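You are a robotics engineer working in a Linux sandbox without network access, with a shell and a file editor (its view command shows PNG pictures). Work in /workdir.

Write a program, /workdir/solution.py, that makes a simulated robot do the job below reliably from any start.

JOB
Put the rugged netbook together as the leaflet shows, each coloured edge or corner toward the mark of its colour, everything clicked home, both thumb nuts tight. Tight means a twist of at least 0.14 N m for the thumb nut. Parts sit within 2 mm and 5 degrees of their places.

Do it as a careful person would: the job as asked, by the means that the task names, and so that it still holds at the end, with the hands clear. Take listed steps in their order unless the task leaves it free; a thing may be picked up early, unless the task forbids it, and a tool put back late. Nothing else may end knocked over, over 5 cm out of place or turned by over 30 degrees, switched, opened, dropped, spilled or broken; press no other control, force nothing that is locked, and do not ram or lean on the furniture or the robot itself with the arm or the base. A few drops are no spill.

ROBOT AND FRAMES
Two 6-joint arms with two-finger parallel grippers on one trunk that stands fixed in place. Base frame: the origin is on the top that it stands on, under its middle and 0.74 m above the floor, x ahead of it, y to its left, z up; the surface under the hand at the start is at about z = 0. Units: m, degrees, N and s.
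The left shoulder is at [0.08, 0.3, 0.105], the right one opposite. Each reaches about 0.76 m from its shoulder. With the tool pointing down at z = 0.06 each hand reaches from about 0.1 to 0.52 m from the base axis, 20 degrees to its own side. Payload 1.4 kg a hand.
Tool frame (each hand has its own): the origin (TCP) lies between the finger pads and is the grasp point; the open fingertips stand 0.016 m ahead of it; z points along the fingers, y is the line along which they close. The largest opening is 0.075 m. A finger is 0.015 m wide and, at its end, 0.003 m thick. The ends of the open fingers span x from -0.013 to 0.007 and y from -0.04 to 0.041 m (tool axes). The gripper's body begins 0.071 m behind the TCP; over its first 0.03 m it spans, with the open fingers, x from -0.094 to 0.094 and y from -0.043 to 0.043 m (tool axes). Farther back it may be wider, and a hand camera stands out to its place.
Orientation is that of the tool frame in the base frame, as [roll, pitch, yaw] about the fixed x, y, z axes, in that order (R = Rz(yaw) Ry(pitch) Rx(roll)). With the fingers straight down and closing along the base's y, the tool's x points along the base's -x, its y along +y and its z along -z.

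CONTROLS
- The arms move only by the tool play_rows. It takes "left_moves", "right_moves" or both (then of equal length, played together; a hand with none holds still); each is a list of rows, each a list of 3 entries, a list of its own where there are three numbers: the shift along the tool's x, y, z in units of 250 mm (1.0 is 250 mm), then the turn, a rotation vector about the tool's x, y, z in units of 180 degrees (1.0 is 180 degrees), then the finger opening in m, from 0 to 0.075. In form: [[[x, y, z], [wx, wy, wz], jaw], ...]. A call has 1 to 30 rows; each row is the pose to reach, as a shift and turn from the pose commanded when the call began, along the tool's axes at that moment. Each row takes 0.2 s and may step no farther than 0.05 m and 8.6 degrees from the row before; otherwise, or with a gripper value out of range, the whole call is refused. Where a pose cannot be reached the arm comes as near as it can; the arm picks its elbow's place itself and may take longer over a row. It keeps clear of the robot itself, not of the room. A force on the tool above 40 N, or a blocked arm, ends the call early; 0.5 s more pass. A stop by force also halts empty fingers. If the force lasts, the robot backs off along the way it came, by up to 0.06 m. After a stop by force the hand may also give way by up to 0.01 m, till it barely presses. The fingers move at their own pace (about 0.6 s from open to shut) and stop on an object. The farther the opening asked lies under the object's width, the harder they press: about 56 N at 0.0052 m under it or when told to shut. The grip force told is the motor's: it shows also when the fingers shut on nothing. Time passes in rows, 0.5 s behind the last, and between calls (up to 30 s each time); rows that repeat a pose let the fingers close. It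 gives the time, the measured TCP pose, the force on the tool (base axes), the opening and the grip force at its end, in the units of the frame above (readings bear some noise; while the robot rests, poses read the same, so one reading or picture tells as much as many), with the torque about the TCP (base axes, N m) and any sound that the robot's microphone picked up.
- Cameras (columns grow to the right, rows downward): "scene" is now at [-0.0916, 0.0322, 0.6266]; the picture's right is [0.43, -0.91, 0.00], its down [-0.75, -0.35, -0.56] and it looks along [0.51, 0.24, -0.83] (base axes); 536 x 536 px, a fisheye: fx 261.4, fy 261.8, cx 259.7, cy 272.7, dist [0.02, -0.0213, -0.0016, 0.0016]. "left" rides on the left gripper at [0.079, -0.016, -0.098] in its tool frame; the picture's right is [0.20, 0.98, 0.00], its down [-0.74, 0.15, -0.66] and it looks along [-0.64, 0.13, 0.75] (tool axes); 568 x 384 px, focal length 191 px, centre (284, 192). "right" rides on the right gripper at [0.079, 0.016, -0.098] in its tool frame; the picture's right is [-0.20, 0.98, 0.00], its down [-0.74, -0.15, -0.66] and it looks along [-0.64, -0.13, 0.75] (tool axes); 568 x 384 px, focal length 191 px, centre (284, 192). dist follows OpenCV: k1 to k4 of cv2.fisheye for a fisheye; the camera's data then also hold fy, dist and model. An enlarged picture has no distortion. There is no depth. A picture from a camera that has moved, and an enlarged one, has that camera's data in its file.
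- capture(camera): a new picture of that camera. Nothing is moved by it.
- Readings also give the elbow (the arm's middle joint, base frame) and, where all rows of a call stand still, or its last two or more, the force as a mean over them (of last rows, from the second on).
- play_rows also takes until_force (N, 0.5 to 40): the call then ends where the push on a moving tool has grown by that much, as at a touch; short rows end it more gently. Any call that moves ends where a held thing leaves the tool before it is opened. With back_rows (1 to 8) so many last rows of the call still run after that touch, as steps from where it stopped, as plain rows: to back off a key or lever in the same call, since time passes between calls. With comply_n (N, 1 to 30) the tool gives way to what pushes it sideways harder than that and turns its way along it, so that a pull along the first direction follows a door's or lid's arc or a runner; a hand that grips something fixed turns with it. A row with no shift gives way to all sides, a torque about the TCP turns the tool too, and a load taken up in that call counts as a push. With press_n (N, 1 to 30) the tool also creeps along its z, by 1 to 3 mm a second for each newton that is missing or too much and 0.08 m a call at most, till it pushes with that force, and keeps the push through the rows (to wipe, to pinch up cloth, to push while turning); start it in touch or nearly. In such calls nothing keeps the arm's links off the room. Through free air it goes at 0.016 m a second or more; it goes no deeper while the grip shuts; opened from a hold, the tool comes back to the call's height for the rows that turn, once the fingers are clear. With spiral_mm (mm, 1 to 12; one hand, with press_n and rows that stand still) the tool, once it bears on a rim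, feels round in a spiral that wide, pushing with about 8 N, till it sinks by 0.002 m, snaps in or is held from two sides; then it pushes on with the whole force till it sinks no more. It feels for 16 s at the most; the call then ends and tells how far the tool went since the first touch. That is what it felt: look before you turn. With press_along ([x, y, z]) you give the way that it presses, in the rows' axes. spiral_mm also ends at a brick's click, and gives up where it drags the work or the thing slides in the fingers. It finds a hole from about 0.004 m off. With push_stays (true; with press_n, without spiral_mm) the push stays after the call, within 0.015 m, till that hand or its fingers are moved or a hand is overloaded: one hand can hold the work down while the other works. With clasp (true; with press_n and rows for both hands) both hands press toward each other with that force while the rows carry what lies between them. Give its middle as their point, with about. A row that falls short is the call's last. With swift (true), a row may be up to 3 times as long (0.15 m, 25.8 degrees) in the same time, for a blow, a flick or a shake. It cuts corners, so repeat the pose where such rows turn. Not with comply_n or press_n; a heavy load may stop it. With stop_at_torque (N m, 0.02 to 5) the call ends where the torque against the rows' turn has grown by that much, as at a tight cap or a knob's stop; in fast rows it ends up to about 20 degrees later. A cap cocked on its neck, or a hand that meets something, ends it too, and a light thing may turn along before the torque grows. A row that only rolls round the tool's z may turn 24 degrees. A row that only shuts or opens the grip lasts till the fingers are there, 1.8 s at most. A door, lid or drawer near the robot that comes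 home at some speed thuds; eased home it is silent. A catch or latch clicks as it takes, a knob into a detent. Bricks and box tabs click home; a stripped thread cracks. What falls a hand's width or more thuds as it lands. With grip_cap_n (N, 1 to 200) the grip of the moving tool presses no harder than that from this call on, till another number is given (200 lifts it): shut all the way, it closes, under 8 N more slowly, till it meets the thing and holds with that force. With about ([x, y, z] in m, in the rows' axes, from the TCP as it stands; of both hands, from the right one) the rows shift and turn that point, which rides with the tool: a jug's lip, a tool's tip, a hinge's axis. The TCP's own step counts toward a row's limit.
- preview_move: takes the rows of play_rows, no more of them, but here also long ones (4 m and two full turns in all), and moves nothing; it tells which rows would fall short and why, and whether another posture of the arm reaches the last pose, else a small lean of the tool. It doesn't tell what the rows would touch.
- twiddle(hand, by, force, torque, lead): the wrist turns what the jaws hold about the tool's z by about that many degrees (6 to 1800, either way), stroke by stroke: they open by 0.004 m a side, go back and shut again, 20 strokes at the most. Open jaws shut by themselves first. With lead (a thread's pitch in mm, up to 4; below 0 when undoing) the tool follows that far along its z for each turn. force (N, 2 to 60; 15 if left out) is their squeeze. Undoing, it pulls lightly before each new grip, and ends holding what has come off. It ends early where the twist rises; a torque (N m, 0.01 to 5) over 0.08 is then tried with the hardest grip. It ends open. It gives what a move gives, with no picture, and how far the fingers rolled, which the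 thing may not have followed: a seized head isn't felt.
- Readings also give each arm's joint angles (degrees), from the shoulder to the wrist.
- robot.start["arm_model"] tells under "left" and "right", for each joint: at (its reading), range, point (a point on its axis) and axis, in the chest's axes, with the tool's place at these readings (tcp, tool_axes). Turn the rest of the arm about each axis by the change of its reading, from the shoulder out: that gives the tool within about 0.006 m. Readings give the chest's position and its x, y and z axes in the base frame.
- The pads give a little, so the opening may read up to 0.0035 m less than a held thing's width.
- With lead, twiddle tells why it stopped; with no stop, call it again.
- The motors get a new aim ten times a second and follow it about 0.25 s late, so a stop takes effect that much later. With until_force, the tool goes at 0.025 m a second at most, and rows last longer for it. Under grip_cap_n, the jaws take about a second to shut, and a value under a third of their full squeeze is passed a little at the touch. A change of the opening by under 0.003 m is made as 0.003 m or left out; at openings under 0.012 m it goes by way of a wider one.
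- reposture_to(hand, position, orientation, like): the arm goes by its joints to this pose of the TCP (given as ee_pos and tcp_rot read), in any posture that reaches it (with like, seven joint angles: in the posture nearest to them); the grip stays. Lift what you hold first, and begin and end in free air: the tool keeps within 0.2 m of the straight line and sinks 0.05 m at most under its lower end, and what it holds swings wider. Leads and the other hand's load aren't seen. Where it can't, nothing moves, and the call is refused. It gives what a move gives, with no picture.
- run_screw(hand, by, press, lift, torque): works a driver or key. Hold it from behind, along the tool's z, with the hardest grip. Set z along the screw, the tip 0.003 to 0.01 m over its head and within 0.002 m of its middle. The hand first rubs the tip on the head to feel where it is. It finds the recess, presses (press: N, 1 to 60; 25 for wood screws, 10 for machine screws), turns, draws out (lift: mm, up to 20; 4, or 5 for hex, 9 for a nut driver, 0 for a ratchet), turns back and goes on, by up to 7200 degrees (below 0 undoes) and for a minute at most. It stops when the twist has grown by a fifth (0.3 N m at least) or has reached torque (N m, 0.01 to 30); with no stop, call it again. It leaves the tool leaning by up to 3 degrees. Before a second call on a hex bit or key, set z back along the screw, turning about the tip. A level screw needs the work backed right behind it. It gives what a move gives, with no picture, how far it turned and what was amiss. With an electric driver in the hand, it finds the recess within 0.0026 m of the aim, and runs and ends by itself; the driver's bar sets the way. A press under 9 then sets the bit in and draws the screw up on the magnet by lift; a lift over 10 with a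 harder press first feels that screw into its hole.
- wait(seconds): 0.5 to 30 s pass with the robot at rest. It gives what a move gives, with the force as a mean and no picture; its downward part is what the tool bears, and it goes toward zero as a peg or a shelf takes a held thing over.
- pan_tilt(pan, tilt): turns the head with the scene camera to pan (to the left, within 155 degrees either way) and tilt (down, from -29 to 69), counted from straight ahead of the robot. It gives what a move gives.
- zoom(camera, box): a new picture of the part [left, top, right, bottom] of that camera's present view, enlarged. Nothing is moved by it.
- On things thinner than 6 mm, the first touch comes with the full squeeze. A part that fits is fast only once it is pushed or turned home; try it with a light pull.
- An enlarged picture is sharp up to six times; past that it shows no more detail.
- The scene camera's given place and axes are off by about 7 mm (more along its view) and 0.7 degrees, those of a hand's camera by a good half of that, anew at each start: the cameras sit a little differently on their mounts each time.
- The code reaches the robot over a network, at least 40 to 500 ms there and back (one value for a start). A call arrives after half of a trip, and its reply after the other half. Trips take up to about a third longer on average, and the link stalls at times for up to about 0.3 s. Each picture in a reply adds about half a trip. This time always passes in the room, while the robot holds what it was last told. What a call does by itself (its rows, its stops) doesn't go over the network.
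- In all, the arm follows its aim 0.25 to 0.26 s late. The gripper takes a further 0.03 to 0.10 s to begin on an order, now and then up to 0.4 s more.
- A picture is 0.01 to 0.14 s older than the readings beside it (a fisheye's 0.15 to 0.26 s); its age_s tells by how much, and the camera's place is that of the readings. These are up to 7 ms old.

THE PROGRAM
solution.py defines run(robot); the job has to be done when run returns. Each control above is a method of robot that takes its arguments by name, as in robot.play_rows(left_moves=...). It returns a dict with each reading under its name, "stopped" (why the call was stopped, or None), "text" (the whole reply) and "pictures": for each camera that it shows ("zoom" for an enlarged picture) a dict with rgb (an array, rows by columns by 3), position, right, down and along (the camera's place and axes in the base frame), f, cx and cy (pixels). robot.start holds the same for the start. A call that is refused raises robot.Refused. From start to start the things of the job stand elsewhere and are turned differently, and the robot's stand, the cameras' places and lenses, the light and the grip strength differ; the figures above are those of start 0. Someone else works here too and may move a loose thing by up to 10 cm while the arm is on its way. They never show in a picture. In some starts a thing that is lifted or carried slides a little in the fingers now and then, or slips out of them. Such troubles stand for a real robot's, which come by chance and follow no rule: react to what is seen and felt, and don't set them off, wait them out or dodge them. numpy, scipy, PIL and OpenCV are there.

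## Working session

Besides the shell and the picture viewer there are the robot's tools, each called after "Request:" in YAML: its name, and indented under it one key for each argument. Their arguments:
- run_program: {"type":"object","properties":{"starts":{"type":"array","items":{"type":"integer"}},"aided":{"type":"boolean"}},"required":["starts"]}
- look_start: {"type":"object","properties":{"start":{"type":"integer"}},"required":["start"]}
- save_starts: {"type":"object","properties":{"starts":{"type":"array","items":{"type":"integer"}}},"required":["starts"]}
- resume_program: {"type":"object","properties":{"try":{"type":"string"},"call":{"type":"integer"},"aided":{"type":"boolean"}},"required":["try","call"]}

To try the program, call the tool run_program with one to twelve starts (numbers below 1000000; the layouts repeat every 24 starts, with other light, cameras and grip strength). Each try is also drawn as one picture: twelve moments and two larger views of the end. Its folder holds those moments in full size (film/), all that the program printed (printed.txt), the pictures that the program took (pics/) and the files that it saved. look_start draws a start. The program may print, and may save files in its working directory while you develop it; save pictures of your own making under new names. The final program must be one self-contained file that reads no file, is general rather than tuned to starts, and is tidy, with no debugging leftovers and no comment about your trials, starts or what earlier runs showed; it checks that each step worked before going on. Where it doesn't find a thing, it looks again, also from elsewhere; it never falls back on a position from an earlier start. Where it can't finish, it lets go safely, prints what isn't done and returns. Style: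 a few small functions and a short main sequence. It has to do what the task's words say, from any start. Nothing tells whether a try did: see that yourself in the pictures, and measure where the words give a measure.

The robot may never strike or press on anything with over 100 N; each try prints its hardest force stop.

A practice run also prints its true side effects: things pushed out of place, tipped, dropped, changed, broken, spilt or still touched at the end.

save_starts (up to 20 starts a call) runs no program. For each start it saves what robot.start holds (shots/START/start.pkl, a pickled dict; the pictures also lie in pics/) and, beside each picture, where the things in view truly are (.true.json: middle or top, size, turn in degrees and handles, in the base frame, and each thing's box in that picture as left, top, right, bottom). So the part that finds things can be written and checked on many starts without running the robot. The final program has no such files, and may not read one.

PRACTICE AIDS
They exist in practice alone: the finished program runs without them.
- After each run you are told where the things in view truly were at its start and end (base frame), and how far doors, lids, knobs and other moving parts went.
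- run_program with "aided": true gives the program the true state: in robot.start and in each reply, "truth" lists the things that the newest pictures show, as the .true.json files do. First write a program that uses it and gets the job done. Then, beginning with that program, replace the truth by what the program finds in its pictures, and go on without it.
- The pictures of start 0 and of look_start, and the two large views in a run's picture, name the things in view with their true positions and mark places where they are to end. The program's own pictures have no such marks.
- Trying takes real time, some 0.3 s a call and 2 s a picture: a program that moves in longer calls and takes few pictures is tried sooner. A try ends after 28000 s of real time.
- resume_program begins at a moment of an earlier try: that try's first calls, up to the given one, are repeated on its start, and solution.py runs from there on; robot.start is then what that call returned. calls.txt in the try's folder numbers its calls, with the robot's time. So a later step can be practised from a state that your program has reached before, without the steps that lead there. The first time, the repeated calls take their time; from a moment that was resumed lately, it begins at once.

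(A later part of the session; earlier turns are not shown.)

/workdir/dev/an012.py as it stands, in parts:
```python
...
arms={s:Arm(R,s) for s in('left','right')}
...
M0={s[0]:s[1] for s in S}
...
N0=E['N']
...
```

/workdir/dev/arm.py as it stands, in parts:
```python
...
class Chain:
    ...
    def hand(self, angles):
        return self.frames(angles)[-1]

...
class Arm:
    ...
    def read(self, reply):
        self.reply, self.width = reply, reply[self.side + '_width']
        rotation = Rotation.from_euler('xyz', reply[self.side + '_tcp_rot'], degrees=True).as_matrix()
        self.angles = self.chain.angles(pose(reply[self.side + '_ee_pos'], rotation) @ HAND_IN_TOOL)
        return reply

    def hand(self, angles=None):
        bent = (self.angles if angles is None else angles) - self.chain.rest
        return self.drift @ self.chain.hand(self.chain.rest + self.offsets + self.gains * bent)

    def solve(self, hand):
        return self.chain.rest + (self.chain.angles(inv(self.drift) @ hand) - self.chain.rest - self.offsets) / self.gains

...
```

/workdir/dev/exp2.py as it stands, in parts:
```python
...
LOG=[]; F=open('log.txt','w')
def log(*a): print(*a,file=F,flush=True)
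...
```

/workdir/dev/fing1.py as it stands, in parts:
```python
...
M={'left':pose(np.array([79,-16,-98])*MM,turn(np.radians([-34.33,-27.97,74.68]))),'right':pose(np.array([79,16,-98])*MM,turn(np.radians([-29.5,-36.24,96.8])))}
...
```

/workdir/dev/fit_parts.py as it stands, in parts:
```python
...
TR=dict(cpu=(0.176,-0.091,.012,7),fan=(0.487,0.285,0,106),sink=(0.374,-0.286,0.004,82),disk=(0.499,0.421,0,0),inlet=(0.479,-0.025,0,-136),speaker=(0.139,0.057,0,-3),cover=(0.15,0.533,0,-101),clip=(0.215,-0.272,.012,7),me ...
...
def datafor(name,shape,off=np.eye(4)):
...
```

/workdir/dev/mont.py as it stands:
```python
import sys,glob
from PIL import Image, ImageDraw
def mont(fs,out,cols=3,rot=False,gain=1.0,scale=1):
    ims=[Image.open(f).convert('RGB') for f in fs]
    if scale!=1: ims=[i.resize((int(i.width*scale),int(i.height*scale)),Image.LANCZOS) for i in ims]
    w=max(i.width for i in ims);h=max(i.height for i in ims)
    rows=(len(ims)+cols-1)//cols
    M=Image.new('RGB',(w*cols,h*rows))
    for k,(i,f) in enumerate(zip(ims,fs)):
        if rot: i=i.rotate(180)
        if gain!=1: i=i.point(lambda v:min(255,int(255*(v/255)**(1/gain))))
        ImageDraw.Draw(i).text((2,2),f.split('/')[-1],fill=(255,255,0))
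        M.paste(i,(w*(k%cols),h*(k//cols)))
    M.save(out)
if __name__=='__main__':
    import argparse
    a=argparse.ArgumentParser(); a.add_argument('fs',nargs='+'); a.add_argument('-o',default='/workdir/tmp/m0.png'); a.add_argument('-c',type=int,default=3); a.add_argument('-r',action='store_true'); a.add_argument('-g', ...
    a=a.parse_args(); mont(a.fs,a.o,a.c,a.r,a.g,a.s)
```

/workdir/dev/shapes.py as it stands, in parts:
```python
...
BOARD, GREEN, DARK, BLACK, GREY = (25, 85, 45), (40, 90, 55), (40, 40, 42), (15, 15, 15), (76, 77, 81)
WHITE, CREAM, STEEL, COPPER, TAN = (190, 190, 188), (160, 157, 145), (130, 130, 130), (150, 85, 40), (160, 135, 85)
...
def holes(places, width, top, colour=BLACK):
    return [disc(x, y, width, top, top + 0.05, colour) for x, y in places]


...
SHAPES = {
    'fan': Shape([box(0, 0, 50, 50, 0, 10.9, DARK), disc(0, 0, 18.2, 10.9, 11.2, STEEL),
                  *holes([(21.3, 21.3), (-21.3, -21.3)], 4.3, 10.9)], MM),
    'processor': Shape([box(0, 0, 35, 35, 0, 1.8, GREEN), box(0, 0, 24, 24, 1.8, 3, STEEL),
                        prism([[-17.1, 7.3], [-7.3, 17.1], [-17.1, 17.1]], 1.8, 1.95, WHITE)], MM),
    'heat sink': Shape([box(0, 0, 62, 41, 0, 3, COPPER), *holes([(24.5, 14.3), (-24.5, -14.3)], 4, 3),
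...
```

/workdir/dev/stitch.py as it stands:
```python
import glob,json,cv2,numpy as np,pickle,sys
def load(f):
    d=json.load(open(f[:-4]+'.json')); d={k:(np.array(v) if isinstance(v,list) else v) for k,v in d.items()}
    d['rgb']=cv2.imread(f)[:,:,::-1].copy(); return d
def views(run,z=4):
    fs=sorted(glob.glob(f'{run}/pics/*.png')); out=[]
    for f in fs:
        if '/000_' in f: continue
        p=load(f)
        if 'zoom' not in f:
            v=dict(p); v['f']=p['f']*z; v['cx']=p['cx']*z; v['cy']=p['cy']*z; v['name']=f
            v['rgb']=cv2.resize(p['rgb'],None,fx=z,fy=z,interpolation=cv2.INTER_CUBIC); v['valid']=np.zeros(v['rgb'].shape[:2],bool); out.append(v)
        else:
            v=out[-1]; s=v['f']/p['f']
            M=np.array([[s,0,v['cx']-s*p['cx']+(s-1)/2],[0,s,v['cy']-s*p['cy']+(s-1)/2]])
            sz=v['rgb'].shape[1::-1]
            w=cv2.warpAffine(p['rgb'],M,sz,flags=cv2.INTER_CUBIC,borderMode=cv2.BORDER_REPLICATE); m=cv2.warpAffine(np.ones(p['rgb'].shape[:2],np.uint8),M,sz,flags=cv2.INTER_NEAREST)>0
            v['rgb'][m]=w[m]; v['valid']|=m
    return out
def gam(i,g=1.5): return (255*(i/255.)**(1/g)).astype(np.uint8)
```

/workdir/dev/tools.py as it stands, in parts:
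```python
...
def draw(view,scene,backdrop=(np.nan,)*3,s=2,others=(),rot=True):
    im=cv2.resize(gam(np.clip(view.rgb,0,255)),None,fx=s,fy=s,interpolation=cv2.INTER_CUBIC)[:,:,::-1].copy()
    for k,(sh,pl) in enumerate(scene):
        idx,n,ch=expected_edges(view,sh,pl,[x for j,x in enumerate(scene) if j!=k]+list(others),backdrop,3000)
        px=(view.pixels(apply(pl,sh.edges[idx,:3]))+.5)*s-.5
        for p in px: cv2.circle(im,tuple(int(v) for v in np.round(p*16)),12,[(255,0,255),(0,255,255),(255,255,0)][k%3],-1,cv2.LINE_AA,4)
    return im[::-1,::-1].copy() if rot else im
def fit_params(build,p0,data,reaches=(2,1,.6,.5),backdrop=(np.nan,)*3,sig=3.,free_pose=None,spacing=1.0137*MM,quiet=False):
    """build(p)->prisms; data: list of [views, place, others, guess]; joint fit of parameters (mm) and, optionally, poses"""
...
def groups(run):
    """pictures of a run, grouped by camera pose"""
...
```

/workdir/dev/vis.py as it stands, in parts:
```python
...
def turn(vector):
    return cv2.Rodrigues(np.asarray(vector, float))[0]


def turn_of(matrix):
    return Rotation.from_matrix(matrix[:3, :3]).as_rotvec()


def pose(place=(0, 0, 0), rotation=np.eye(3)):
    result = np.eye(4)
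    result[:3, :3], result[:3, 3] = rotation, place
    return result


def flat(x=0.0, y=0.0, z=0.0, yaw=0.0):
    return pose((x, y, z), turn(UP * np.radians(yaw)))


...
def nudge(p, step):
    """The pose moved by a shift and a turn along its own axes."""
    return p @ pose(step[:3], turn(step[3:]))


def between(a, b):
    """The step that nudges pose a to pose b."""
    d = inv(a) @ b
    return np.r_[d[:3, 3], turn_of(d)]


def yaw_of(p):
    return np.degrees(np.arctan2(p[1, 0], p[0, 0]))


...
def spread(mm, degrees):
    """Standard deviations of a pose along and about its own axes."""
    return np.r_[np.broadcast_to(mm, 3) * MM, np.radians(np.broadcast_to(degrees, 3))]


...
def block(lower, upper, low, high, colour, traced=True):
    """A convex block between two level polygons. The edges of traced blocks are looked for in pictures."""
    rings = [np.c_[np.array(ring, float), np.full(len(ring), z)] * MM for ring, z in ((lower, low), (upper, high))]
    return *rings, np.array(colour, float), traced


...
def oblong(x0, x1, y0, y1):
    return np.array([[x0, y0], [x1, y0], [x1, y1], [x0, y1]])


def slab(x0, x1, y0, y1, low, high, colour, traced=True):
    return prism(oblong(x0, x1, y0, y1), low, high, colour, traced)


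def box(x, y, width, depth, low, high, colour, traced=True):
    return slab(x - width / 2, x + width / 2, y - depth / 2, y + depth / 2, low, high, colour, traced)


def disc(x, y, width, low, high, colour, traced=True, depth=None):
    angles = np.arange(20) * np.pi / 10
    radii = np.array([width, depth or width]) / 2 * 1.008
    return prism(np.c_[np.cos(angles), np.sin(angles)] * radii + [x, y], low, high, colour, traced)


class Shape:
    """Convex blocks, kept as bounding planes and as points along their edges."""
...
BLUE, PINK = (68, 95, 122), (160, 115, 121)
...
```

```bash
cd /workdir/dev; cat > fing3.py <<'EOF'
from fing1 import *
print([[round(v.arg,1) for v in d[0]] for d in data])
def build(p,w):
    lv=[(16,p['xf0'],p['xb0'],p['yi0'],p['yo0']),(p['z1'],p['xf1'],p['xb1'],p['yi1'],p['yo1']),(-50,p['xf2'],p['xb2'],p['yi2'],p['yo2'])]
    out=[]
    for sg in(1,-1):
        h=w/2+p['g']*(w/75-1)
        R=[oblong(xb,xf,*sorted([sg*(h+yi),sg*(h+yo)])) for z,xf,xb,yi,yo in lv]
        out+=[block(R[1],R[0],lv[1][0],lv[0][0],(60,60,60)),block(R[2],R[1],lv[2][0],lv[1][0],(60,60,60))]
    return out
p=dict(g=0.,xf0=7.,xb0=-5.1,yi0=0,yo0=2.95,z1=-10.8,xf1=7.2,xb1=-28,yi1=.8,yo1=7.5,xf2=7.3,xb2=-61,yi2=3.2,yo2=23.7)
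full=[list(d[0]) for d in data]
for d in data: d[0]=d[0][:3]
sig={k:5. for k in p}; sig['g']=1e-3; sig['xf0']=1e-3
p=fit_params(build,p,data,reaches=(3,2,1.5,1,.6,.5,.5,.5),free_pose=spread(5,.4),sig=sig)
for d,h in zip(data,M): print(h,(inv(d[1])[:3,3]-M[h][:3,3])*1e3,np.degrees(turn_of(inv(d[1])@inv(M[h]))))
# per-view opening
for d,vs in zip(data,full):
    for v in vs:
        sg={k:1e-3 for k in p}; sg['yi0']=1e-3
        q=fit_params(lambda q,w:build(p,w+2*q['d']),dict(d=0.),[[[v],d[1],[],d[1]]],reaches=(2,1,.6,.5),quiet=True)
        print('%.1f half-gap shift %.2f'%(v.arg,q['d']))
ims=[draw(v,[(Shape(build(p,v.arg),MM),d[1])],s=1) for d,vs in zip(data,full) for v in vs[::3]]
cv2.imwrite('../tmp/m0.png',np.vstack([np.hstack(ims[:2]),np.hstack(ims[2:])]))
EOF
python fing3.py
```

```text
[[75.0, 50.0, 25.0, 0.0], [75.0, 50.0, 25.0, 0.0]]
g=-0.00 xf0=7.00 xb0=-5.00(±0.4) yi0=-0.15 yo0=2.93 z1=-10.27(±0.4) xf1=6.99(±0.3) xb1=-28.34(±0.4) yi1=0.75 yo1=7.54 xf2=6.75(±0.5) xb2=-63.15(±1.4) yi2=3.34 yo2=24.29(±0.3) | share 0.96 n 1491
left [-3.32 -3.15  9.77] [ 0.15 -0.09  0.55]
right [-1.24  3.14  0.8 ] [-0.12 -0.14 -0.24]
75.0 half-gap shift -0.00
50.0 half-gap shift 0.00
25.0 half-gap shift -0.00
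0.0 half-gap shift -1.16
75.0 half-gap shift -0.00
50.0 half-gap shift 0.00
25.0 half-gap shift -0.00
0.0 half-gap shift -1.16
```

```bash
cd /workdir; python - <<'EOF'
import json,glob,collections
S=collections.defaultdict(set)
for f in sorted(glob.glob('shots/*/pics/*.true.json')):
    d=json.load(open(f))
    for t in (d if isinstance(d,list) else d.get('things',d)):
        S[t['name']].add(tuple(t['size']))
for k,v in S.items(): print(k,len(v),sorted(v)[:4])
print(json.dumps(d)[:600])
EOF
cat > dev/an012b.py <<'EOF'
exec(open('/workdir/dev/an012.py').read().split('def go')[0])
def go(msd,ssd,zsd=1e-3,rsd=1e-3):
    def adopt(v):
        for k,(side,A) in enumerate(arms.items()):
            e=v[7+18*k:25+18*k].reshape(3,6)
            A.offsets,A.gains=e[0]*np.radians(1.5),1+e[1]*.012
            A.mount=pose(e[2,:3]*msd*MM)@M0[side]@pose(rotation=turn(e[2,3:]*np.radians(rsd)))
        return nudge(N0,v[:6]*[.03,.03,zsd*MM,1e-5,1e-5,.05])
    def res(v,raw=False):
        N=adopt(v); s=1+v[6]*ssd
        r=[between(pose(seen[:3,3]*s,seen[:3,:3]),inv(arms[side].hand(a)@arms[side].mount)@N) for side,m,a,seen,sh,cov in S]
        if raw: return np.array(r)*[1e3,1e3,1e3,57.3,57.3,57.3]
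        return np.concatenate([v,*[np.linalg.solve(np.linalg.cholesky(s[5]+np.diag(spread(.4,.12)**2)),x) for s,x in zip(S,r)]])
    o=least_squares(res,np.zeros(43)); v=o.x; N=adopt(v)
    print('cost %.1f'%o.cost,'scale %.4f'%(1+v[6]*ssd),'N',N[:3,3]*1e3,yaw_of(N),'rms',res(v,True).std(0))
    for side,A in arms.items(): print(side,np.degrees(A.offsets),(A.gains-1)*100,'d',(A.mount-M0[side])[:3,3]*1e3,np.degrees(between(M0[side],A.mount)[3:]))
    return res(v,True)
print(go(1e-3,.05)); go(2,.05); go(1e-3,.05,3);go(1,.05,3,.5)
EOF
python dev/an012b.py
```

```text
processor 1 [(0.035, 0.035, 0.003)]
blower fan 1 [(0.05, 0.05, 0.011)]
copper heat sink 1 [(0.134, 0.071, 0.011)]
slim disk 1 [(0.054, 0.078, 0.009)]
charging inlet 1 [(0.014, 0.016, 0.012)]
speaker 1 [(0.056, 0.016, 0.012)]
service cover 1 [(0.25, 0.164, 0.012)]
spring clip 1 [(0.062, 0.043, 0.003)]
blue memory board 1 [(0.068, 0.03, 0.004)]
wireless card 1 [(0.03, 0.027, 0.003)]
coin cell 1 [(0.02, 0.02, 0.003)]
netbook battery 1 [(0.206, 0.048, 0.02)]
rubber foot 1 [(0.018, 0.018, 0.013)]
thumb nut 1 [(0.02, 0.02, 0.009)]
{"time_s": 0.0, "things": [{"name": "processor", "centre": [0.2, -0.032, 0.014], "size": [0.035, 0.035, 0.003], "yaw": 1.0, "tilt": 0, "foot_top_z": [0.012, 0.015], "box": [293, 368, 308, 382]}, {"name": "blower fan", "centre": [0.435, 0.027, 0.006], "size": [0.05, 0.05, 0.011], "yaw": -176.0, "tilt": 0, "foot_top_z": [0.0, 0.011], "box": [280, 296, 297, 311]}, {"name": "copper heat sink", "centre": [0.512, -0.215, 0.003], "size": [0.134, 0.071, 0.011], "yaw": 65.0, "tilt": 2, "foot_top_z": [-0.005, 0.011], "box": [341, 286, 384, 311]}, {"name": "slim disk", "centre": [0.435, 0.23, 0.005], "si
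[[  60.    299.9   104.8 ]
 [  20.      0.      0.  ]
 [   0.      0.    264.04]
 [   0.      0.    252.22]
 [  -0.     -0.    -74.  ]
 [   0.      0.      0.  ]
 [ -44.98    0.04 -182.38]]
left told [-77.15 -16.01 112.71] found [-75.46 -19.37 109.58] [-0.12  0.06 -0.07]
right told [-76.92  16.86 113.16] found [-86.29  17.47 118.63] [-0.14  0.12 -0.21]
cost 81.5 scale 0.9824 N [280.95   9.94  21.  ] -87.62832057797633 rms [0.74 0.53 0.7  0.14 0.23 0.13]
left [ 1.41 -0.17  1.29  3.15  0.58 -2.78] [-0.99 -0.06 -0.31 -1.45 -0.81 -0.09] d [-0.  0.  0.] [0. 0. 0.]
right [ 3.16  0.06  0.46 -2.01 -0.2   0.89] [-0.91  0.98 -0.51 -1.94 -1.14  0.07] d [-0. -0.  0.] [ 0. -0. -0.]
[[ 1.06  1.01 -0.3   0.19 -0.23  0.15]
 [-0.23  0.15 -0.33  0.25  0.41 -0.06]
 [ 0.13 -0.22  0.35 -0.02  0.08 -0.08]
 [ 0.52 -0.15  0.18 -0.11  0.15 -0.16]
 [-0.07 -0.41  0.44  0.16 -0.09  0.01]
 [-0.93 -0.31 -0.76  0.13 -0.02  0.15]
 [ 0.17 -0.04 -0.69  0.09 -0.06  0.06]
 [-1.62 -0.11  0.54  0.18  0.06  0.11]
 [ 0.23  0.53  0.05  0.03 -0.18 -0.07]
 [ 0.23  0.08  0.75  0.36 -0.05  0.17]
 [ 0.95  0.92  0.84  0.23 -0.1  -0.27]
 [-0.94 -0.3   0.24  0.3   0.09 -0.06]
 [ 0.49 -0.99 -1.77  0.38 -0.65  0.  ]]
cost 79.5 scale 0.9826 N [280.85  10.03  21.  ] -87.57914227045602 rms [0.72 0.5  0.7  0.14 0.23 0.13]
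left [ 1.36 -0.2   1.49  2.99  0.59 -2.71] [-1.06 -0.09 -0.36 -1.29 -0.62 -0.07] d [-0.01  0.33  0.72] [0. 0. 0.]
right [ 3.2   0.08  0.69 -2.24 -0.21  0.91] [-0.95  0.9  -0.54 -1.72 -0.92  0.07] d [ 0.03 -0.02  1.15] [ 0. -0. -0.]
cost 81.5 scale 0.9824 N [280.94   9.94  21.05] -87.62848237043214 rms [0.74 0.53 0.7  0.14 0.23 0.13]
left [ 1.41 -0.17  1.28  3.16  0.58 -2.78] [-1.   -0.06 -0.3  -1.45 -0.81 -0.09] d [-0.  0.  0.] [0. 0. 0.]
right [ 3.16  0.06  0.45 -2.   -0.2   0.89] [-0.91  0.98 -0.51 -1.95 -1.14  0.07] d [-0. -0.  0.] [ 0. -0. -0.]
cost 77.0 scale 0.9813 N [280.21   9.82  21.6 ] -87.54946631356468 rms [0.72 0.52 0.71 0.12 0.22 0.13]
left [ 1.27 -0.28  1.4   3.15  0.57 -2.52] [-1.04  0.26 -0.13 -0.84  0.16 -0.07] d [0.31 0.46 0.66] [0.2  0.   0.09]
right [ 3.24 -0.05  0.64 -2.06 -0.2   0.85] [-0.9   0.99 -0.59 -1.85 -0.94  0.07] d [ 0.19 -0.12  0.54] [ 0.03  0.02 -0.04]
```

```bash
cd /workdir; cat dev/fit_parts2.py; cat runs/007_start0/solution.py | head -70; ls runs/007_start0/pics | wc -l
```

```text
from fit_parts import *
BLACK=(15,15,15)
def sink(p):
    t=p['t'];u=p['u'];y=p['py'];w=p['pw']/2
    return [box(0,0,p['w'],p['d'],0,t,COPPER),disc(24.5,14.3,p['hw'],t,t+.05,BLACK),disc(-24.5,-14.3,p['hw'],t,t+.05,BLACK),span(-5,15,-w,w,t,u,COPPER,False),
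      span(p['x0'],-24,y-w,y+w,t,u,COPPER),span(p['x0'],p['x0']+2*w,p['fy1'],y-w,t,u,COPPER),span(p['fx0'],p['fx1'],p['fy0'],p['fy1'],p['fz0'],p['fz1'],COPPER)]
M=dict(
 sink=(sink,dict(w=60,d=40,t=2.5,u=5.5,py=10.7,pw=8,x0=-104,fx0=-105,fx1=-92,fy0=-53,fy1=-6,fz0=-3,fz1=8,hw=4.2),flat(.037,.019,.003)),
 cpu=(lambda p:[box(0,0,35,35,0,p['t'],GREEN),box(0,0,p['w'],p['w'],p['t'],p['u'],STEEL),prism([[-p['a'],p['b']],[-p['b'],p['a']],[-p['a'],p['a']]],p['t'],p['t']+.15,WH)],dict(t=1.6,w=24,u=3.2,a=17,b=7)),
 wlan=(lambda p:[box(0,0,30,p['d'],0,p['t'],PURPLE),span(-p['a'],p['a'],p['y0'],p['y1'],p['t'],p['t']+.15,YEL),box(0,p['y'],p['w'],p['sd'],p['t'],p['u'],STEEL),box(0,p['y'],p['lw'],p['ld'],p['u'],p['u']+.1,WH)],dict(d=27,t=1.6,a=13,y0=9.4,y1=13.4,y=-1.2,w=24,sd=18,u=3.2,lw=20,ld=13)),
 mem=(lambda p:[box(0,0,p['w'],30,0,p['t'],NAVY),span(-p['a'],p['a'],p['y0'],p['y1'],p['t'],p['t']+.15,YEL)]+[box(x,p['y'],p['cw'],p['cd'],p['t'],p['u'],DARK) for x in (-p['c2'],-p['c1'],p['c1'],p['c2'])]+[box(p['lx'],p['y'],p['lw'],p['ld'],p['u'],p['u']+.1,WH)],dict(w=67.6,t=1.6,a=31,y0=11,y1=15,y=-1.5,cw=11,cd=14,u=2.8,c1=8,c2=22,lx=-15,lw=24,ld=10)),
 cell=(lambda p:[disc(0,0,20,0,p['t'],STEEL)],dict(t=3.2)),
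 clip=(lambda p:[box(0,0,p['w'],p['d'],0,p['t'],STEEL),disc(28.37,0,p['hw'],p['t'],p['t']+.05,PINK),disc(-28.37,0,p['hw'],p['t'],p['t']+.05,PINK)],dict(w=66,d=10,t=2.5,hw=4.3)),
 inlet=(lambda p:[box(0,0,p['w'],16,0,p['t'],CREAM),span(p['x0'],p['x1'],-p['a'],p['a'],p['t'],p['t']+.1,RED)],dict(w=14,t=12,x0=3,x1=6.8,a=7.3)),
 nut=(lambda p:[disc(0,0,p['w'],0,9.9,BLUE,False),disc(0,0,p['w'],9.9,10,STEEL),disc(0,0,p['hw'],10,10.05,(40,55,70))],dict(w=20,hw=5.5)),
 foot=(lambda p:[disc(0,0,18,0,p['t'],OR),disc(0,0,p['w'],p['t'],p['u'],OR)],dict(t=11,w=15.5,u=13)),
 fan=(lambda p:[box(0,0,50,50,0,p['t'],DARK),disc(0,0,p['w'],p['t'],p['t']+.3,STEEL),disc(p['a'],p['a'],p['hw'],p['t'],p['t']+.05,BLACK),disc(-p['a'],-p['a'],p['hw'],p['t'],p['t']+.05,BLACK)],dict(t=10.5,w=17,a=21.5,hw=4.2)),
 speaker=(lambda p:[box(0,0,56,p['d'],0,p['t'],DARK),disc(0,0,p['w'],p['t'],p['t']+.2,STEEL,depth=p['e']),disc(p['a'],0,p['hw'],p['t'],p['t']+.05,BLACK),disc(-p['a'],0,p['hw'],p['t'],p['t']+.05,BLACK)],dict(d=16,t=11.8,w=30,e=12,a=24.5,hw=4.2)),
 disk=(lambda p:[box(0,0,54,p['d'],0,p['t'],STEEL),box(0,p['y'],p['lw'],p['ld'],p['t'],p['t']+.1,WH),span(-p['a'],p['a'],p['y0'],p['d']/2,p['t'],p['t']+.3,OR)],dict(d=78,t=8.5,y=-7,lw=45,ld=41,a=21,y0=36)),
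 battery=(lambda p:[box(0,0,206,p['d'],0,p['t'],DARK),span(p['x0'],p['x1'],p['y0'],p['y1'],p['t'],p['t']+.1,WH),span(p['a0'],p['a1'],-p['d']/2-.3,p['b'],p['z'],p['t']+.3,OR)],dict(d=47.5,t=19.5,x0=-80,x1=-19,y0=-13,y1=-5,a0=49.5,a1=82,b=-21,z=5)),
 cover=(lambda p:[box(0,0,250,p['d'],0,p['t'],GREY),box(p['hx'],p['hy'],p['hw'],p['hd'],p['t'],p['u'],GREY),span(p['x0'],p['x1'],p['y0'],p['y1'],p['t'],p['t']+.1,WH),disc(p['a'],p['b1'],p['o'],p['t'],p['t']+.05,BLUE),disc(p['a'],p['b2'],p['o'],p['t'],p['t']+.05,BLUE)]+[box(p['vx'],p['vy']+k*p['vs'],p['vw'],2.2,p['t'],p['t']+.1,BLACK) for k in range(-3,4)],dict(d=164,t=2,hx=0,hy=0,hw=130,hd=12,u=12,x0=-78,x1=-22,y0=-59,y1=-33,a=36.8,b1=70,b2=-70,o=7,vx=-80,vy=28.5,vs=5,vw=40)),
)
ims=[]
for name in sys.argv[1:] or M:
    b,p0,*off=M[name]
    d=datafor(name,Shape(b(p0)),*off); bk=PINK if TR[name][2]>.01 else BLUE
    if name=='cover':
        for x,g in zip(d,[g for g,l in zip(G,LOG) if l[0]==name]): x[0]=g
    big=name in('cover','battery','sink','disk')
    try: p=fit_params(b,p0,d,reaches=(3,2,1.5,1,.7) if big else (1.5,1,.7,.5),backdrop=bk,sig=3. if big else 1.,free_pose=spread(5,2))
    except Exception as e: print('fail',e,[np.round(x[1][:3,3],3) for x in d]); p=p0
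    ims.append(draw(d[-1 if name!='sink' else 0][0][-1],[(Shape(b(p)),d[-1 if name!='sink' else 0][1])],bk,s=.8))
while len(ims)%4: ims.append(ims[0]*0)
cv2.imwrite('tmp/m0.png',np.vstack([np.hstack(ims[i:i+4]) for i in range(0,len(ims),4)]))
import sys; sys.path.insert(0,'/workdir/dev')
from bot0 import *
import json
LOG=[]
def study(robot,A,name,X,yaws,z,off=(0.015,0,0.065),tilts=(0,15,30,45)):
    X=np.array(X,float)
    for yaw in yaws:
        for t in tilts:
            rad=np.degrees(np.arctan2(X[1]-A.k.pt[0,1],X[0]-A.k.pt[0,0]))
            R=rz(rad)@ry(-t)@rz(-rad)@down(yaw); p=X-R@np.array(off); p[2]=max(p[2],0.075)
            if A.k.ik(p,R,margin=3) is not None: break
        else: print('skip',name,yaw); continue
        A.joint(p,R); robot.wait(seconds=0.5)
        b=robot.capture(camera=A.h)['pictures'][A.h]
        zoom_at(robot,A.h,b,X,z); LOG.append((name,list(X),list(b['position'])))
def run(robot):
    L=Arm(robot,'left'); R=Arm(robot,'right')
    for name,X,yaws,z in (('sink',[0.374,-0.286,0.009],(0,70,-70),2.2),('clip',[0.215,-0.272,0.014],(-60,10,80),4),('cell',[0.193,-0.22,0.014],(80,0),6),('wlan',[0.185,-0.16,0.014],(0,70,140),5),('cpu',[0.176,-0.091,0.014],(140,70,0),5),('mem',[0.245,-0.102,0.014],(0,70,140),3.6),('inlet',[0.479,-0.025,0.006],(110,60,0),6),('nut',[0.527,-0.218,0.005],(0,70),6)):
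        study(robot,R,name,X,yaws,z)
    R.joint([0.3,-0.3,0.12],down(0))
    for name,X,yaws,z in (('foot',[0.32,0.336,0.007],(0,70),6),('fan',[0.487,0.285,0.006],(70,-70),4),('disk',[0.499,0.421,0.005],(-40,30,100),3),('battery',[0.416,0.479,0.01],(100,30,-40),1.6),('cover',[0.15,0.533,0.006],(0,70,140),1.3),('speaker',[0.139,0.057,0.006],(0,-70,-140),4),('bay',[0.41,0.06,0.03],(-140,-70,-30),2.5),('bay',[0.41,0.24,0.03],(-110,-70,60,90),2.5)):
        study(robot,L,name,X,yaws,z,off=(0.015,0,0.065) if name!='cover' else (0.04,0,0.11))
    json.dump(LOG,open('log.json','w'))
186
```

```bash
cd /workdir; cat dev/fit_parts.py | head -40; python - <<'EOF'
import json,glob,sys
sys.path.insert(0,'dev')
from tools import *
G=groups('runs/007_start0'); L=json.load(open('runs/007_start0/log.json'))
for g,l in zip(G,L): print(l[0],g[-1].name.split('/')[-1][:3],end='; ')
EOF
```

```text
from tools import *
G=groups('runs/007_start0'); LOG=json.load(open('runs/007_start0/log.json'))
GREEN=(40,90,55);DARK=(42,42,44);YEL=(170,140,35);OR=(190,95,25);RED=(160,35,40);WH=(190,190,188);GREY=(78,79,82);STEEL=(130,130,130);COPPER=(150,85,40);NAVY=(35,62,115);PURPLE=(62,40,95);CREAM=(160,157,145)
def span(x0,x1,y0,y1,z0,z1,c,t=True): return box((x0+x1)/2,(y0+y1)/2,x1-x0,y1-y0,z0,z1,c,t)
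TR=dict(cpu=(0.176,-0.091,.012,7),fan=(0.487,0.285,0,106),sink=(0.374,-0.286,0.004,82),disk=(0.499,0.421,0,0),inlet=(0.479,-0.025,0,-136),speaker=(0.139,0.057,0,-3),cover=(0.15,0.533,0,-101),clip=(0.215,-0.272,.012,7),mem=(0.245,-0.102,.012,-83),wlan=(0.185,-0.16,.012,-83),cell=(0.193,-0.22,.012,-83),battery=(0.416,0.479,0,-90),foot=(0.32,0.336,0,0),nut=(0.527,-0.218,0,-83))
ROUGH=dict(cpu=[box(0,0,35,35,0,1.6,GREEN),box(0,0,24,24,1.6,3.4,STEEL)],fan=[box(0,0,50,50,0,11,DARK),disc(0,0,17,11,11.1,STEEL)],disk=[box(0,0,54,78,0,8,WH)],inlet=[box(0,0,14,16,0,12,CREAM),box(5,0,4,15,12,12.2,RED)],speaker=[box(0,0,56,16,0,12,DARK),disc(0,0,30,12,12.1,STEEL,depth=12)],cover=[box(0,0,250,164,0,2,GREY),box(0,0,120,10,2,12,GREY)],clip=[box(0,0,66,10,0,3,STEEL)],mem=[box(0,0,67.6,30,0,1.6,NAVY),box(0,13,64,4,1.6,1.8,YEL)],wlan=[box(0,0,30,26.8,0,1.6,PURPLE),box(0,11.4,27,4,1.6,1.8,YEL),box(0,-1,24,19,1.6,3,WH)],cell=[disc(0,0,20,0,3.2,STEEL)],battery=[box(0,0,206,48,0,20,DARK)],foot=[disc(0,0,18,0,12,OR)],nut=[disc(0,0,20,0,10,STEEL)],sink=[box(39,17,56,36,3,5,COPPER),span(-60,15,26,34,5,7,COPPER),span(-66,-56,-35,10,0,10,COPPER)])
def datafor(name,shape,off=np.eye(4)):
    data=[]
    for g,l in zip(G,LOG):
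        if l[0]!=name: continue
        guess=inv(g[0].told)@flat(*TR[name])@off
        s,p=search(g,shape,guess,.02,np.arange(-6,7,2))
        bk=PINK if TR[name][2]>.01 else BLUE
        p2,sh,_=fit(g[1:],shape,p,spread(8,[2,2,5]),backdrop=bk,reaches=(3,2,1,.7))
        print(name,'like %.2f share %.2f'%(s,sh),np.round(between(guess,p2)*np.r_[1e3,1e3,1e3,57,57,57],1))
        data.append([g[1:],p2,[],p2])
    return data
def rect(v,place,z,half,res):
    grid=plane_grid(place,np.array(half)*MM,res*MM,z*MM); im=gam(np.clip(v.colours(v.pixels(grid)),0,255),1.6)[::-1,:,::-1].copy()
    h,w=im.shape[:2]; st=5 if half[0]<45 else 10 if half[0]<90 else 20
    for k in range(-200,201,st):
        u=int(w//2+k/res); vv=int(h//2-k/res); cv2.line(im,(u,0),(u,5),(0,255,255)); cv2.line(im,(0,vv),(5,vv),(0,255,255))
        if k%(2*st)==0: cv2.putText(im,str(k),(u-8,16),0,.35,(0,255,255)); cv2.putText(im,str(k),(7,vv+3),0,.35,(0,255,255))
    return im
if __name__=='__main__':
    M=np.zeros((1000,1600,3),np.uint8)
    for name,k,z,half,res,(u,v) in (('sink',0,6,(75,45),.2,(0,0)),('cover',0,2,(135,90),.4,(760,0)),('battery',2,20,(110,30),.3,(0,460)),('cpu',2,1.6,(20,20),.15,(0,670)),('wlan',0,1.6,(20,20),.15,(270,670)),('mem',0,1.6,(38,20),.15,(540,670)),('disk',0,8,(32,44),.2,(1050,460))):
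        d=datafor(name,Shape(ROUGH[name]))
        im=rect(d[k][0][0],d[k][1],z,half,res); M[v:v+im.shape[0],u:u+im.shape[1]]=im
    cv2.imwrite('tmp/m0.png',M)
sink 004; sink 009; sink 014; clip 018; clip 023; clip 027; cell 032; cell 037; wlan 041; wlan 046; wlan 050; cpu 055; cpu 059; cpu 064; mem 068; mem 073; mem 077; inlet 082; inlet 086; inlet 091; nut 095; nut 100; foot 106; foot 110; fan 115; fan 120; disk 124; disk 129; disk 133; battery 138; battery 142; battery 147; cover 151; cover 156; cover 160; speaker 165; speaker 169; speaker 174; bay 178; bay 183; bay 187; bay 192; bay 196; bay 201; bay 205; 
```

```bash
cd /workdir; P=runs/007_start0/pics; python dev/mont.py -r -g 1.5 -s 0.9 $P/004_zoom.png $P/009_zoom.png $P/014_zoom.png $P/018_zoom.png $P/023_zoom.png $P/027_zoom.png $P/032_zoom.png $P/068_zoom.png $P/095_zoom.png $P/106_zoom.png $P/151_zoom.png $P/160_zoom.png
```

```text
(no output)
```

View /workdir/tmp/m0.png

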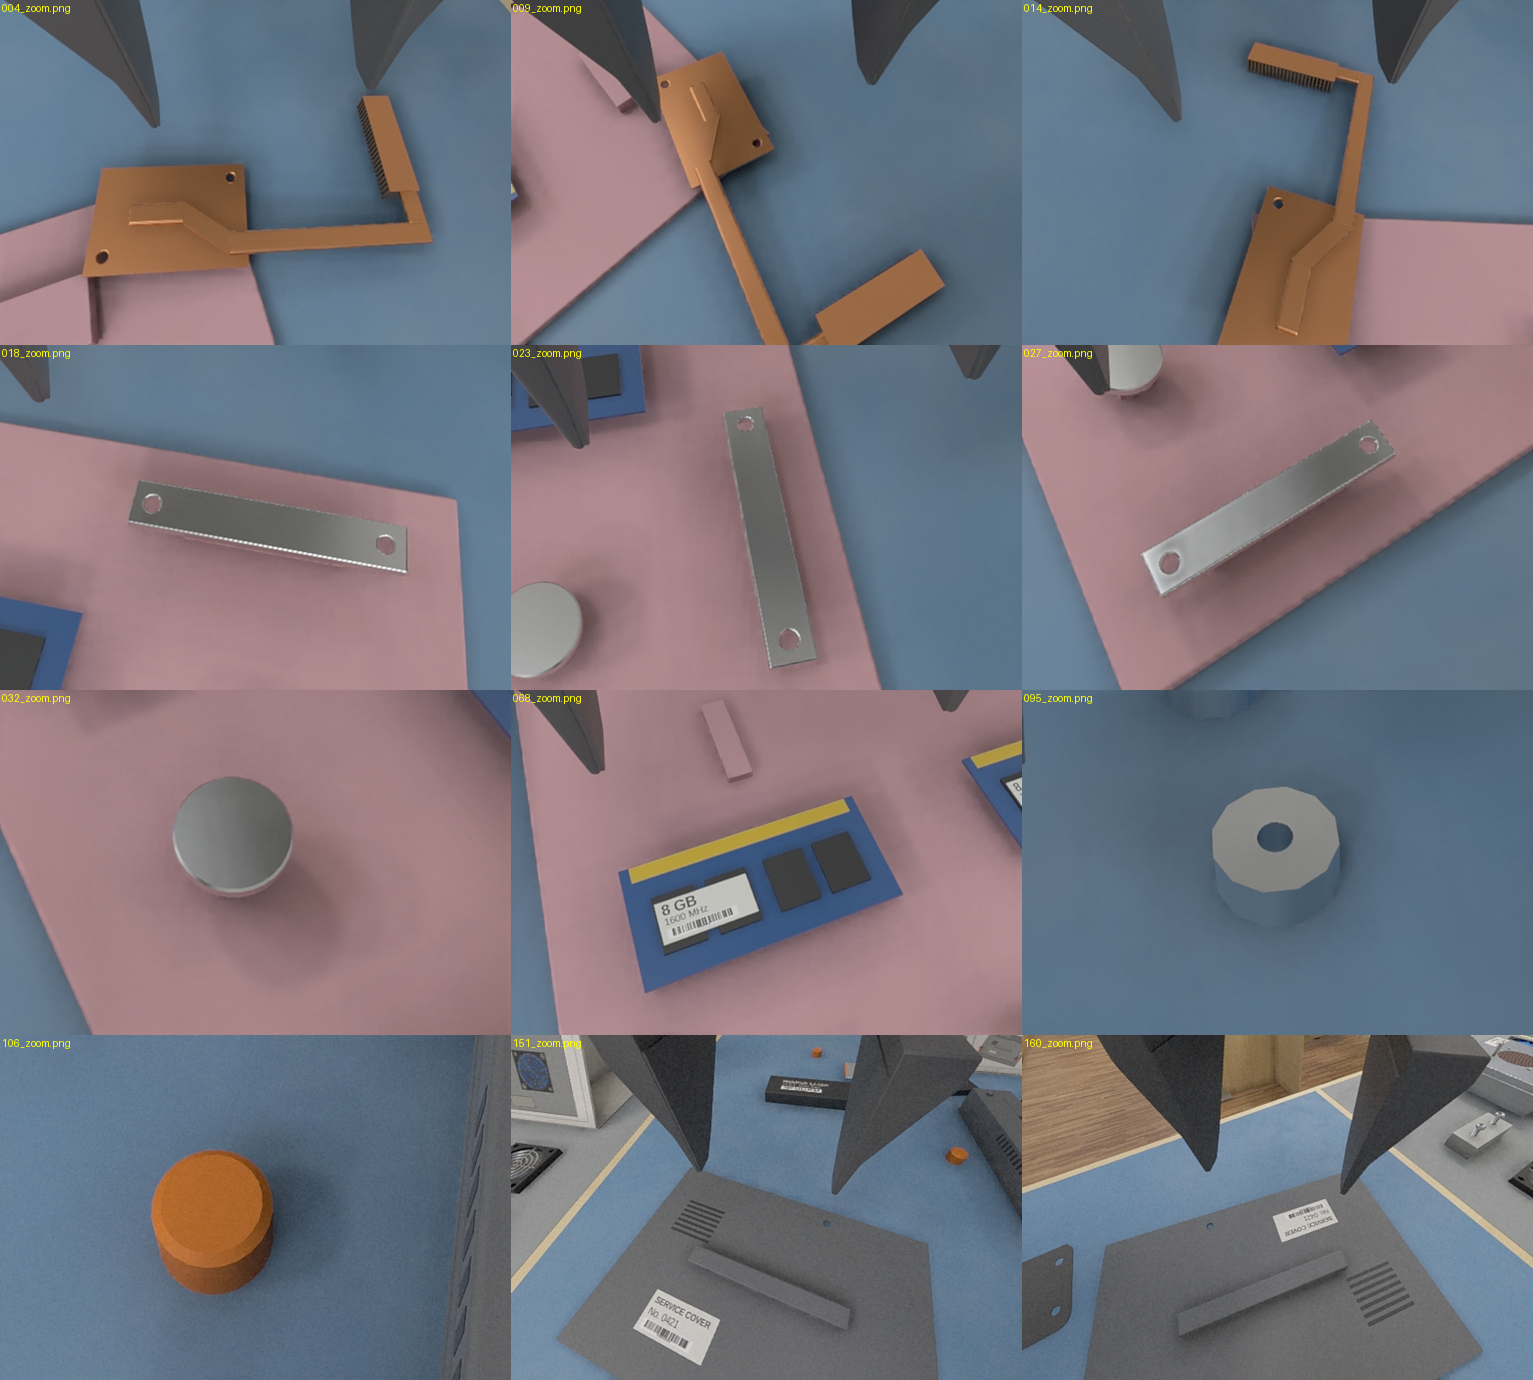

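```bash
cd /workdir; cat > dev/fit_parts3.py <<'EOF'
from fit_parts import *
from shapes import SHAPES,holes
import fit_parts
BLACK=(15,15,15)
def sink(p):
    t=p['t'];u=p['u'];y=p['py'];w=p['pw']/2
    return [box(0,0,p['w'],p['d'],0,t,COPPER),*holes([(24,14),(-24,-14)],p['hw'],t),slab(-5,15,-w,w,t,u,COPPER,False),
      slab(p['x0'],-24,y-w,y+w,t,u,COPPER),slab(p['x0'],p['x0']+2*w,p['fy1'],y-w,t,u,COPPER),slab(p['fx0'],p['fx1'],p['fy0'],p['fy1'],p['fz0'],p['fz1'],COPPER)]
M=dict(
 sink=(sink,dict(w=60.6,d=40,t=3,u=6,py=12,pw=7.6,x0=-102,fx0=-102.2,fx1=-89.4,fy0=-50,fy1=-3.7,fz0=-2.6,fz1=7.9,hw=4.),flat(.037,.019,.003)),
 clip=(lambda p:[box(0,0,p['w'],p['d'],0,p['t'],STEEL),*holes([(27.78,0),(-27.78,0)],p['hw'],p['t'],PINK)],dict(w=65,d=10,t=2.5,hw=4.2)),
 fan=(lambda p:[box(0,0,50,50,0,p['t'],DARK),disc(0,0,p['w'],p['t'],p['t']+.3,STEEL),*holes([(p['a'],p['a']),(-p['a'],-p['a'])],p['hw'],p['t'])],dict(t=10.5,w=17,a=21.,hw=4.2)),
 speaker=(lambda p:[box(0,0,56,p['d'],0,p['t'],DARK),disc(0,0,p['w'],p['t'],p['t']+.2,STEEL,depth=p['e']),*holes([(p['a'],0),(-p['a'],0)],p['hw'],p['t'])],dict(d=16,t=11.8,w=29,e=11,a=24.,hw=4.2)),
 disk=(lambda p:[box(0,0,54,p['d'],0,p['t'],STEEL),box(0,p['y'],p['lw'],p['ld'],p['t'],p['t']+.1,WH),slab(-p['a'],p['a'],p['y0'],p['y1'],p['t'],p['t']+.3,OR)],dict(d=78,t=8.5,y=-7,lw=45,ld=41,a=20,y0=36,y1=38.9)),
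 battery=(lambda p:[box(0,0,206,p['d'],0,p['t'],DARK),slab(p['x0'],p['x1'],p['y0'],p['y1'],p['t'],p['t']+.1,WH),slab(p['a0'],p['a1'],-p['d']/2-.3,p['b'],p['z'],p['t']+.3,OR)],dict(d=47.5,t=19.5,x0=-80,x1=-19,y0=-13,y1=-5,a0=47.5,a1=81,b=-21,z=2)),
 cover=(lambda p:[box(0,0,250,p['d'],0,p['t'],GREY),box(p['hx'],p['hy'],p['hw'],p['hd'],p['t'],p['u'],GREY),slab(p['x0'],p['x1'],p['y0'],p['y1'],p['t'],p['t']+.1,WH),*holes([(p['a'],p['b1']),(p['a'],p['b2'])],p['o'],p['t'],BLUE)]+[box(p['vx'],p['vy']+k*p['vs'],p['vw'],2.2,p['t'],p['t']+.1,BLACK) for k in range(-3,4)],dict(d=164,t=2,hx=0,hy=0,hw=110,hd=11,u=12,x0=-77.3,x1=-21.2,y0=-58.4,y1=-33.7,a=36,b1=68.5,b2=-68.5,o=7,vx=-79.7,vy=27,vs=5,vw=40)),
)
ims=[]
for name in sys.argv[1:] or M:
    b,p0,*off=M[name]
    d=datafor(name,Shape(b(p0)),*off); bk=PINK if TR[name][2]>.01 else BLUE
    if name=='cover':
        for x,g in zip(d,[g for g,l in zip(G,LOG) if l[0]==name]): x[0]=g
    big=name in('cover','battery','sink','disk')
    p=fit_params(b,p0,d,reaches=(4,3,2,1.5,1,.7,.7) if big else (1.5,1,.7,.5,.5),backdrop=bk,sig=4. if big else 1.5,free_pose=spread(5,2))
    for x in d[:3]: ims.append(draw(x[0][-1],[(Shape(b(p)),x[1])],bk,s=.9))
while len(ims)%3: ims.append(ims[0]*0)
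cv2.imwrite('tmp/m0.png',np.vstack([np.hstack(ims[i:i+3]) for i in range(0,len(ims),3)]))
EOF
python dev/fit_parts3.py fan speaker battery | grep -v like;  python dev/fit_parts3.py sink clip disk cover
```

```text
t=10.91(±0.3) w=18.20 a=21.13 hw=4.26 | share 0.99 n 689
d=15.67 t=12.20(±0.5) w=28.85(±0.2) e=11.18 a=24.11 hw=4.10 | share 0.94 n 969
d=47.27 t=19.96(±0.6) x0=-80.98(±0.2) x1=-20.77(±0.3) y0=-12.78 y1=-4.92 a0=47.42(±0.2) a1=80.83(±0.7) b=-21.20 z=-0.59(±0.8) | share 0.91 n 2414
sink like 0.96 share 0.91 [-2.4 -2.2  2.6 -0.3 -3.5  0.6]
sink like 0.94 share 0.80 [-0.3 -6.2  3.8 -0.2 -2.6  1.1]
sink like 0.94 share 0.90 [ 0.5 -0.2  2.6 -1.3 -3.   0.7]
w=60.49(±0.3) d=40.16(±0.2) t=3.27(±0.8) u=6.15(±0.9) py=12.09 pw=7.53 x0=-102.72(±0.5) fx0=-102.83(±0.5) fx1=-89.86(±0.4) fy0=-50.00(±0.4) fy1=-3.50(±0.2) fz0=-2.01(±0.9) fz1=8.21(±0.9) hw=3.72(±0.2) | share 0.89 n 1891
clip like 0.83 share 0.59 [-2.9  2.4  1.9 -0.4 -0.1  0.7]
clip like 0.85 share 0.68 [-1.   0.9  0.2 -0.4 -0.3  0.9]
clip like 0.87 share 0.51 [1.2 3.9 0.6 0.5 0.1 2.3]
w=65.59(±0.3) d=10.95 t=2.17(±0.2) hw=3.87(±0.2) | share 0.82 n 792
disk like 0.94 share 0.59 [ 0.2  5.7  3.3 -0.4 -1.4  0.9]
disk like 0.95 share 0.56 [-5.9  2.9  1.8 -1.6 -0.8  0.6]
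disk like 0.92 share 0.64 [-5.4 -3.3  4.  -2.6  2.1  1.9]
d=78.33(±0.3) t=10.31(±0.3) y=-6.85 lw=44.18 ld=37.31(±0.2) a=20.03(±0.2) y0=36.20 y1=39.06 | share 0.83 n 1777
cover like 0.94 share 0.69 [-0.8 -3.   6.5 -0.5  0.1  1.2]
cover like 0.90 share 0.70 [ 4.1 -6.9  4.4 -0.6 -0.5  1.4]
cover like 0.90 share 0.83 [ 8.2  4.9 11.1 -1.  -0.   1. ]
d=164.18(±0.2) t=0.23(±2.1) hx=-4.11(±0.9) hy=1.56(±0.2) hw=111.87(±1.8) hd=11.17(±0.3) u=15.49(±2.3) x0=-78.45(±0.2) x1=-22.05(±0.2) y0=-56.66(±0.2) y1=-31.98 a=35.91(±0.5) b1=68.37(±1.0) b2=-68.21(±0.7) o=3.38(±0.8) vx=-80.28(±0.2) vy=28.96 vs=5.02 vw=40.02(±0.3) | share 0.83 n 8778
```

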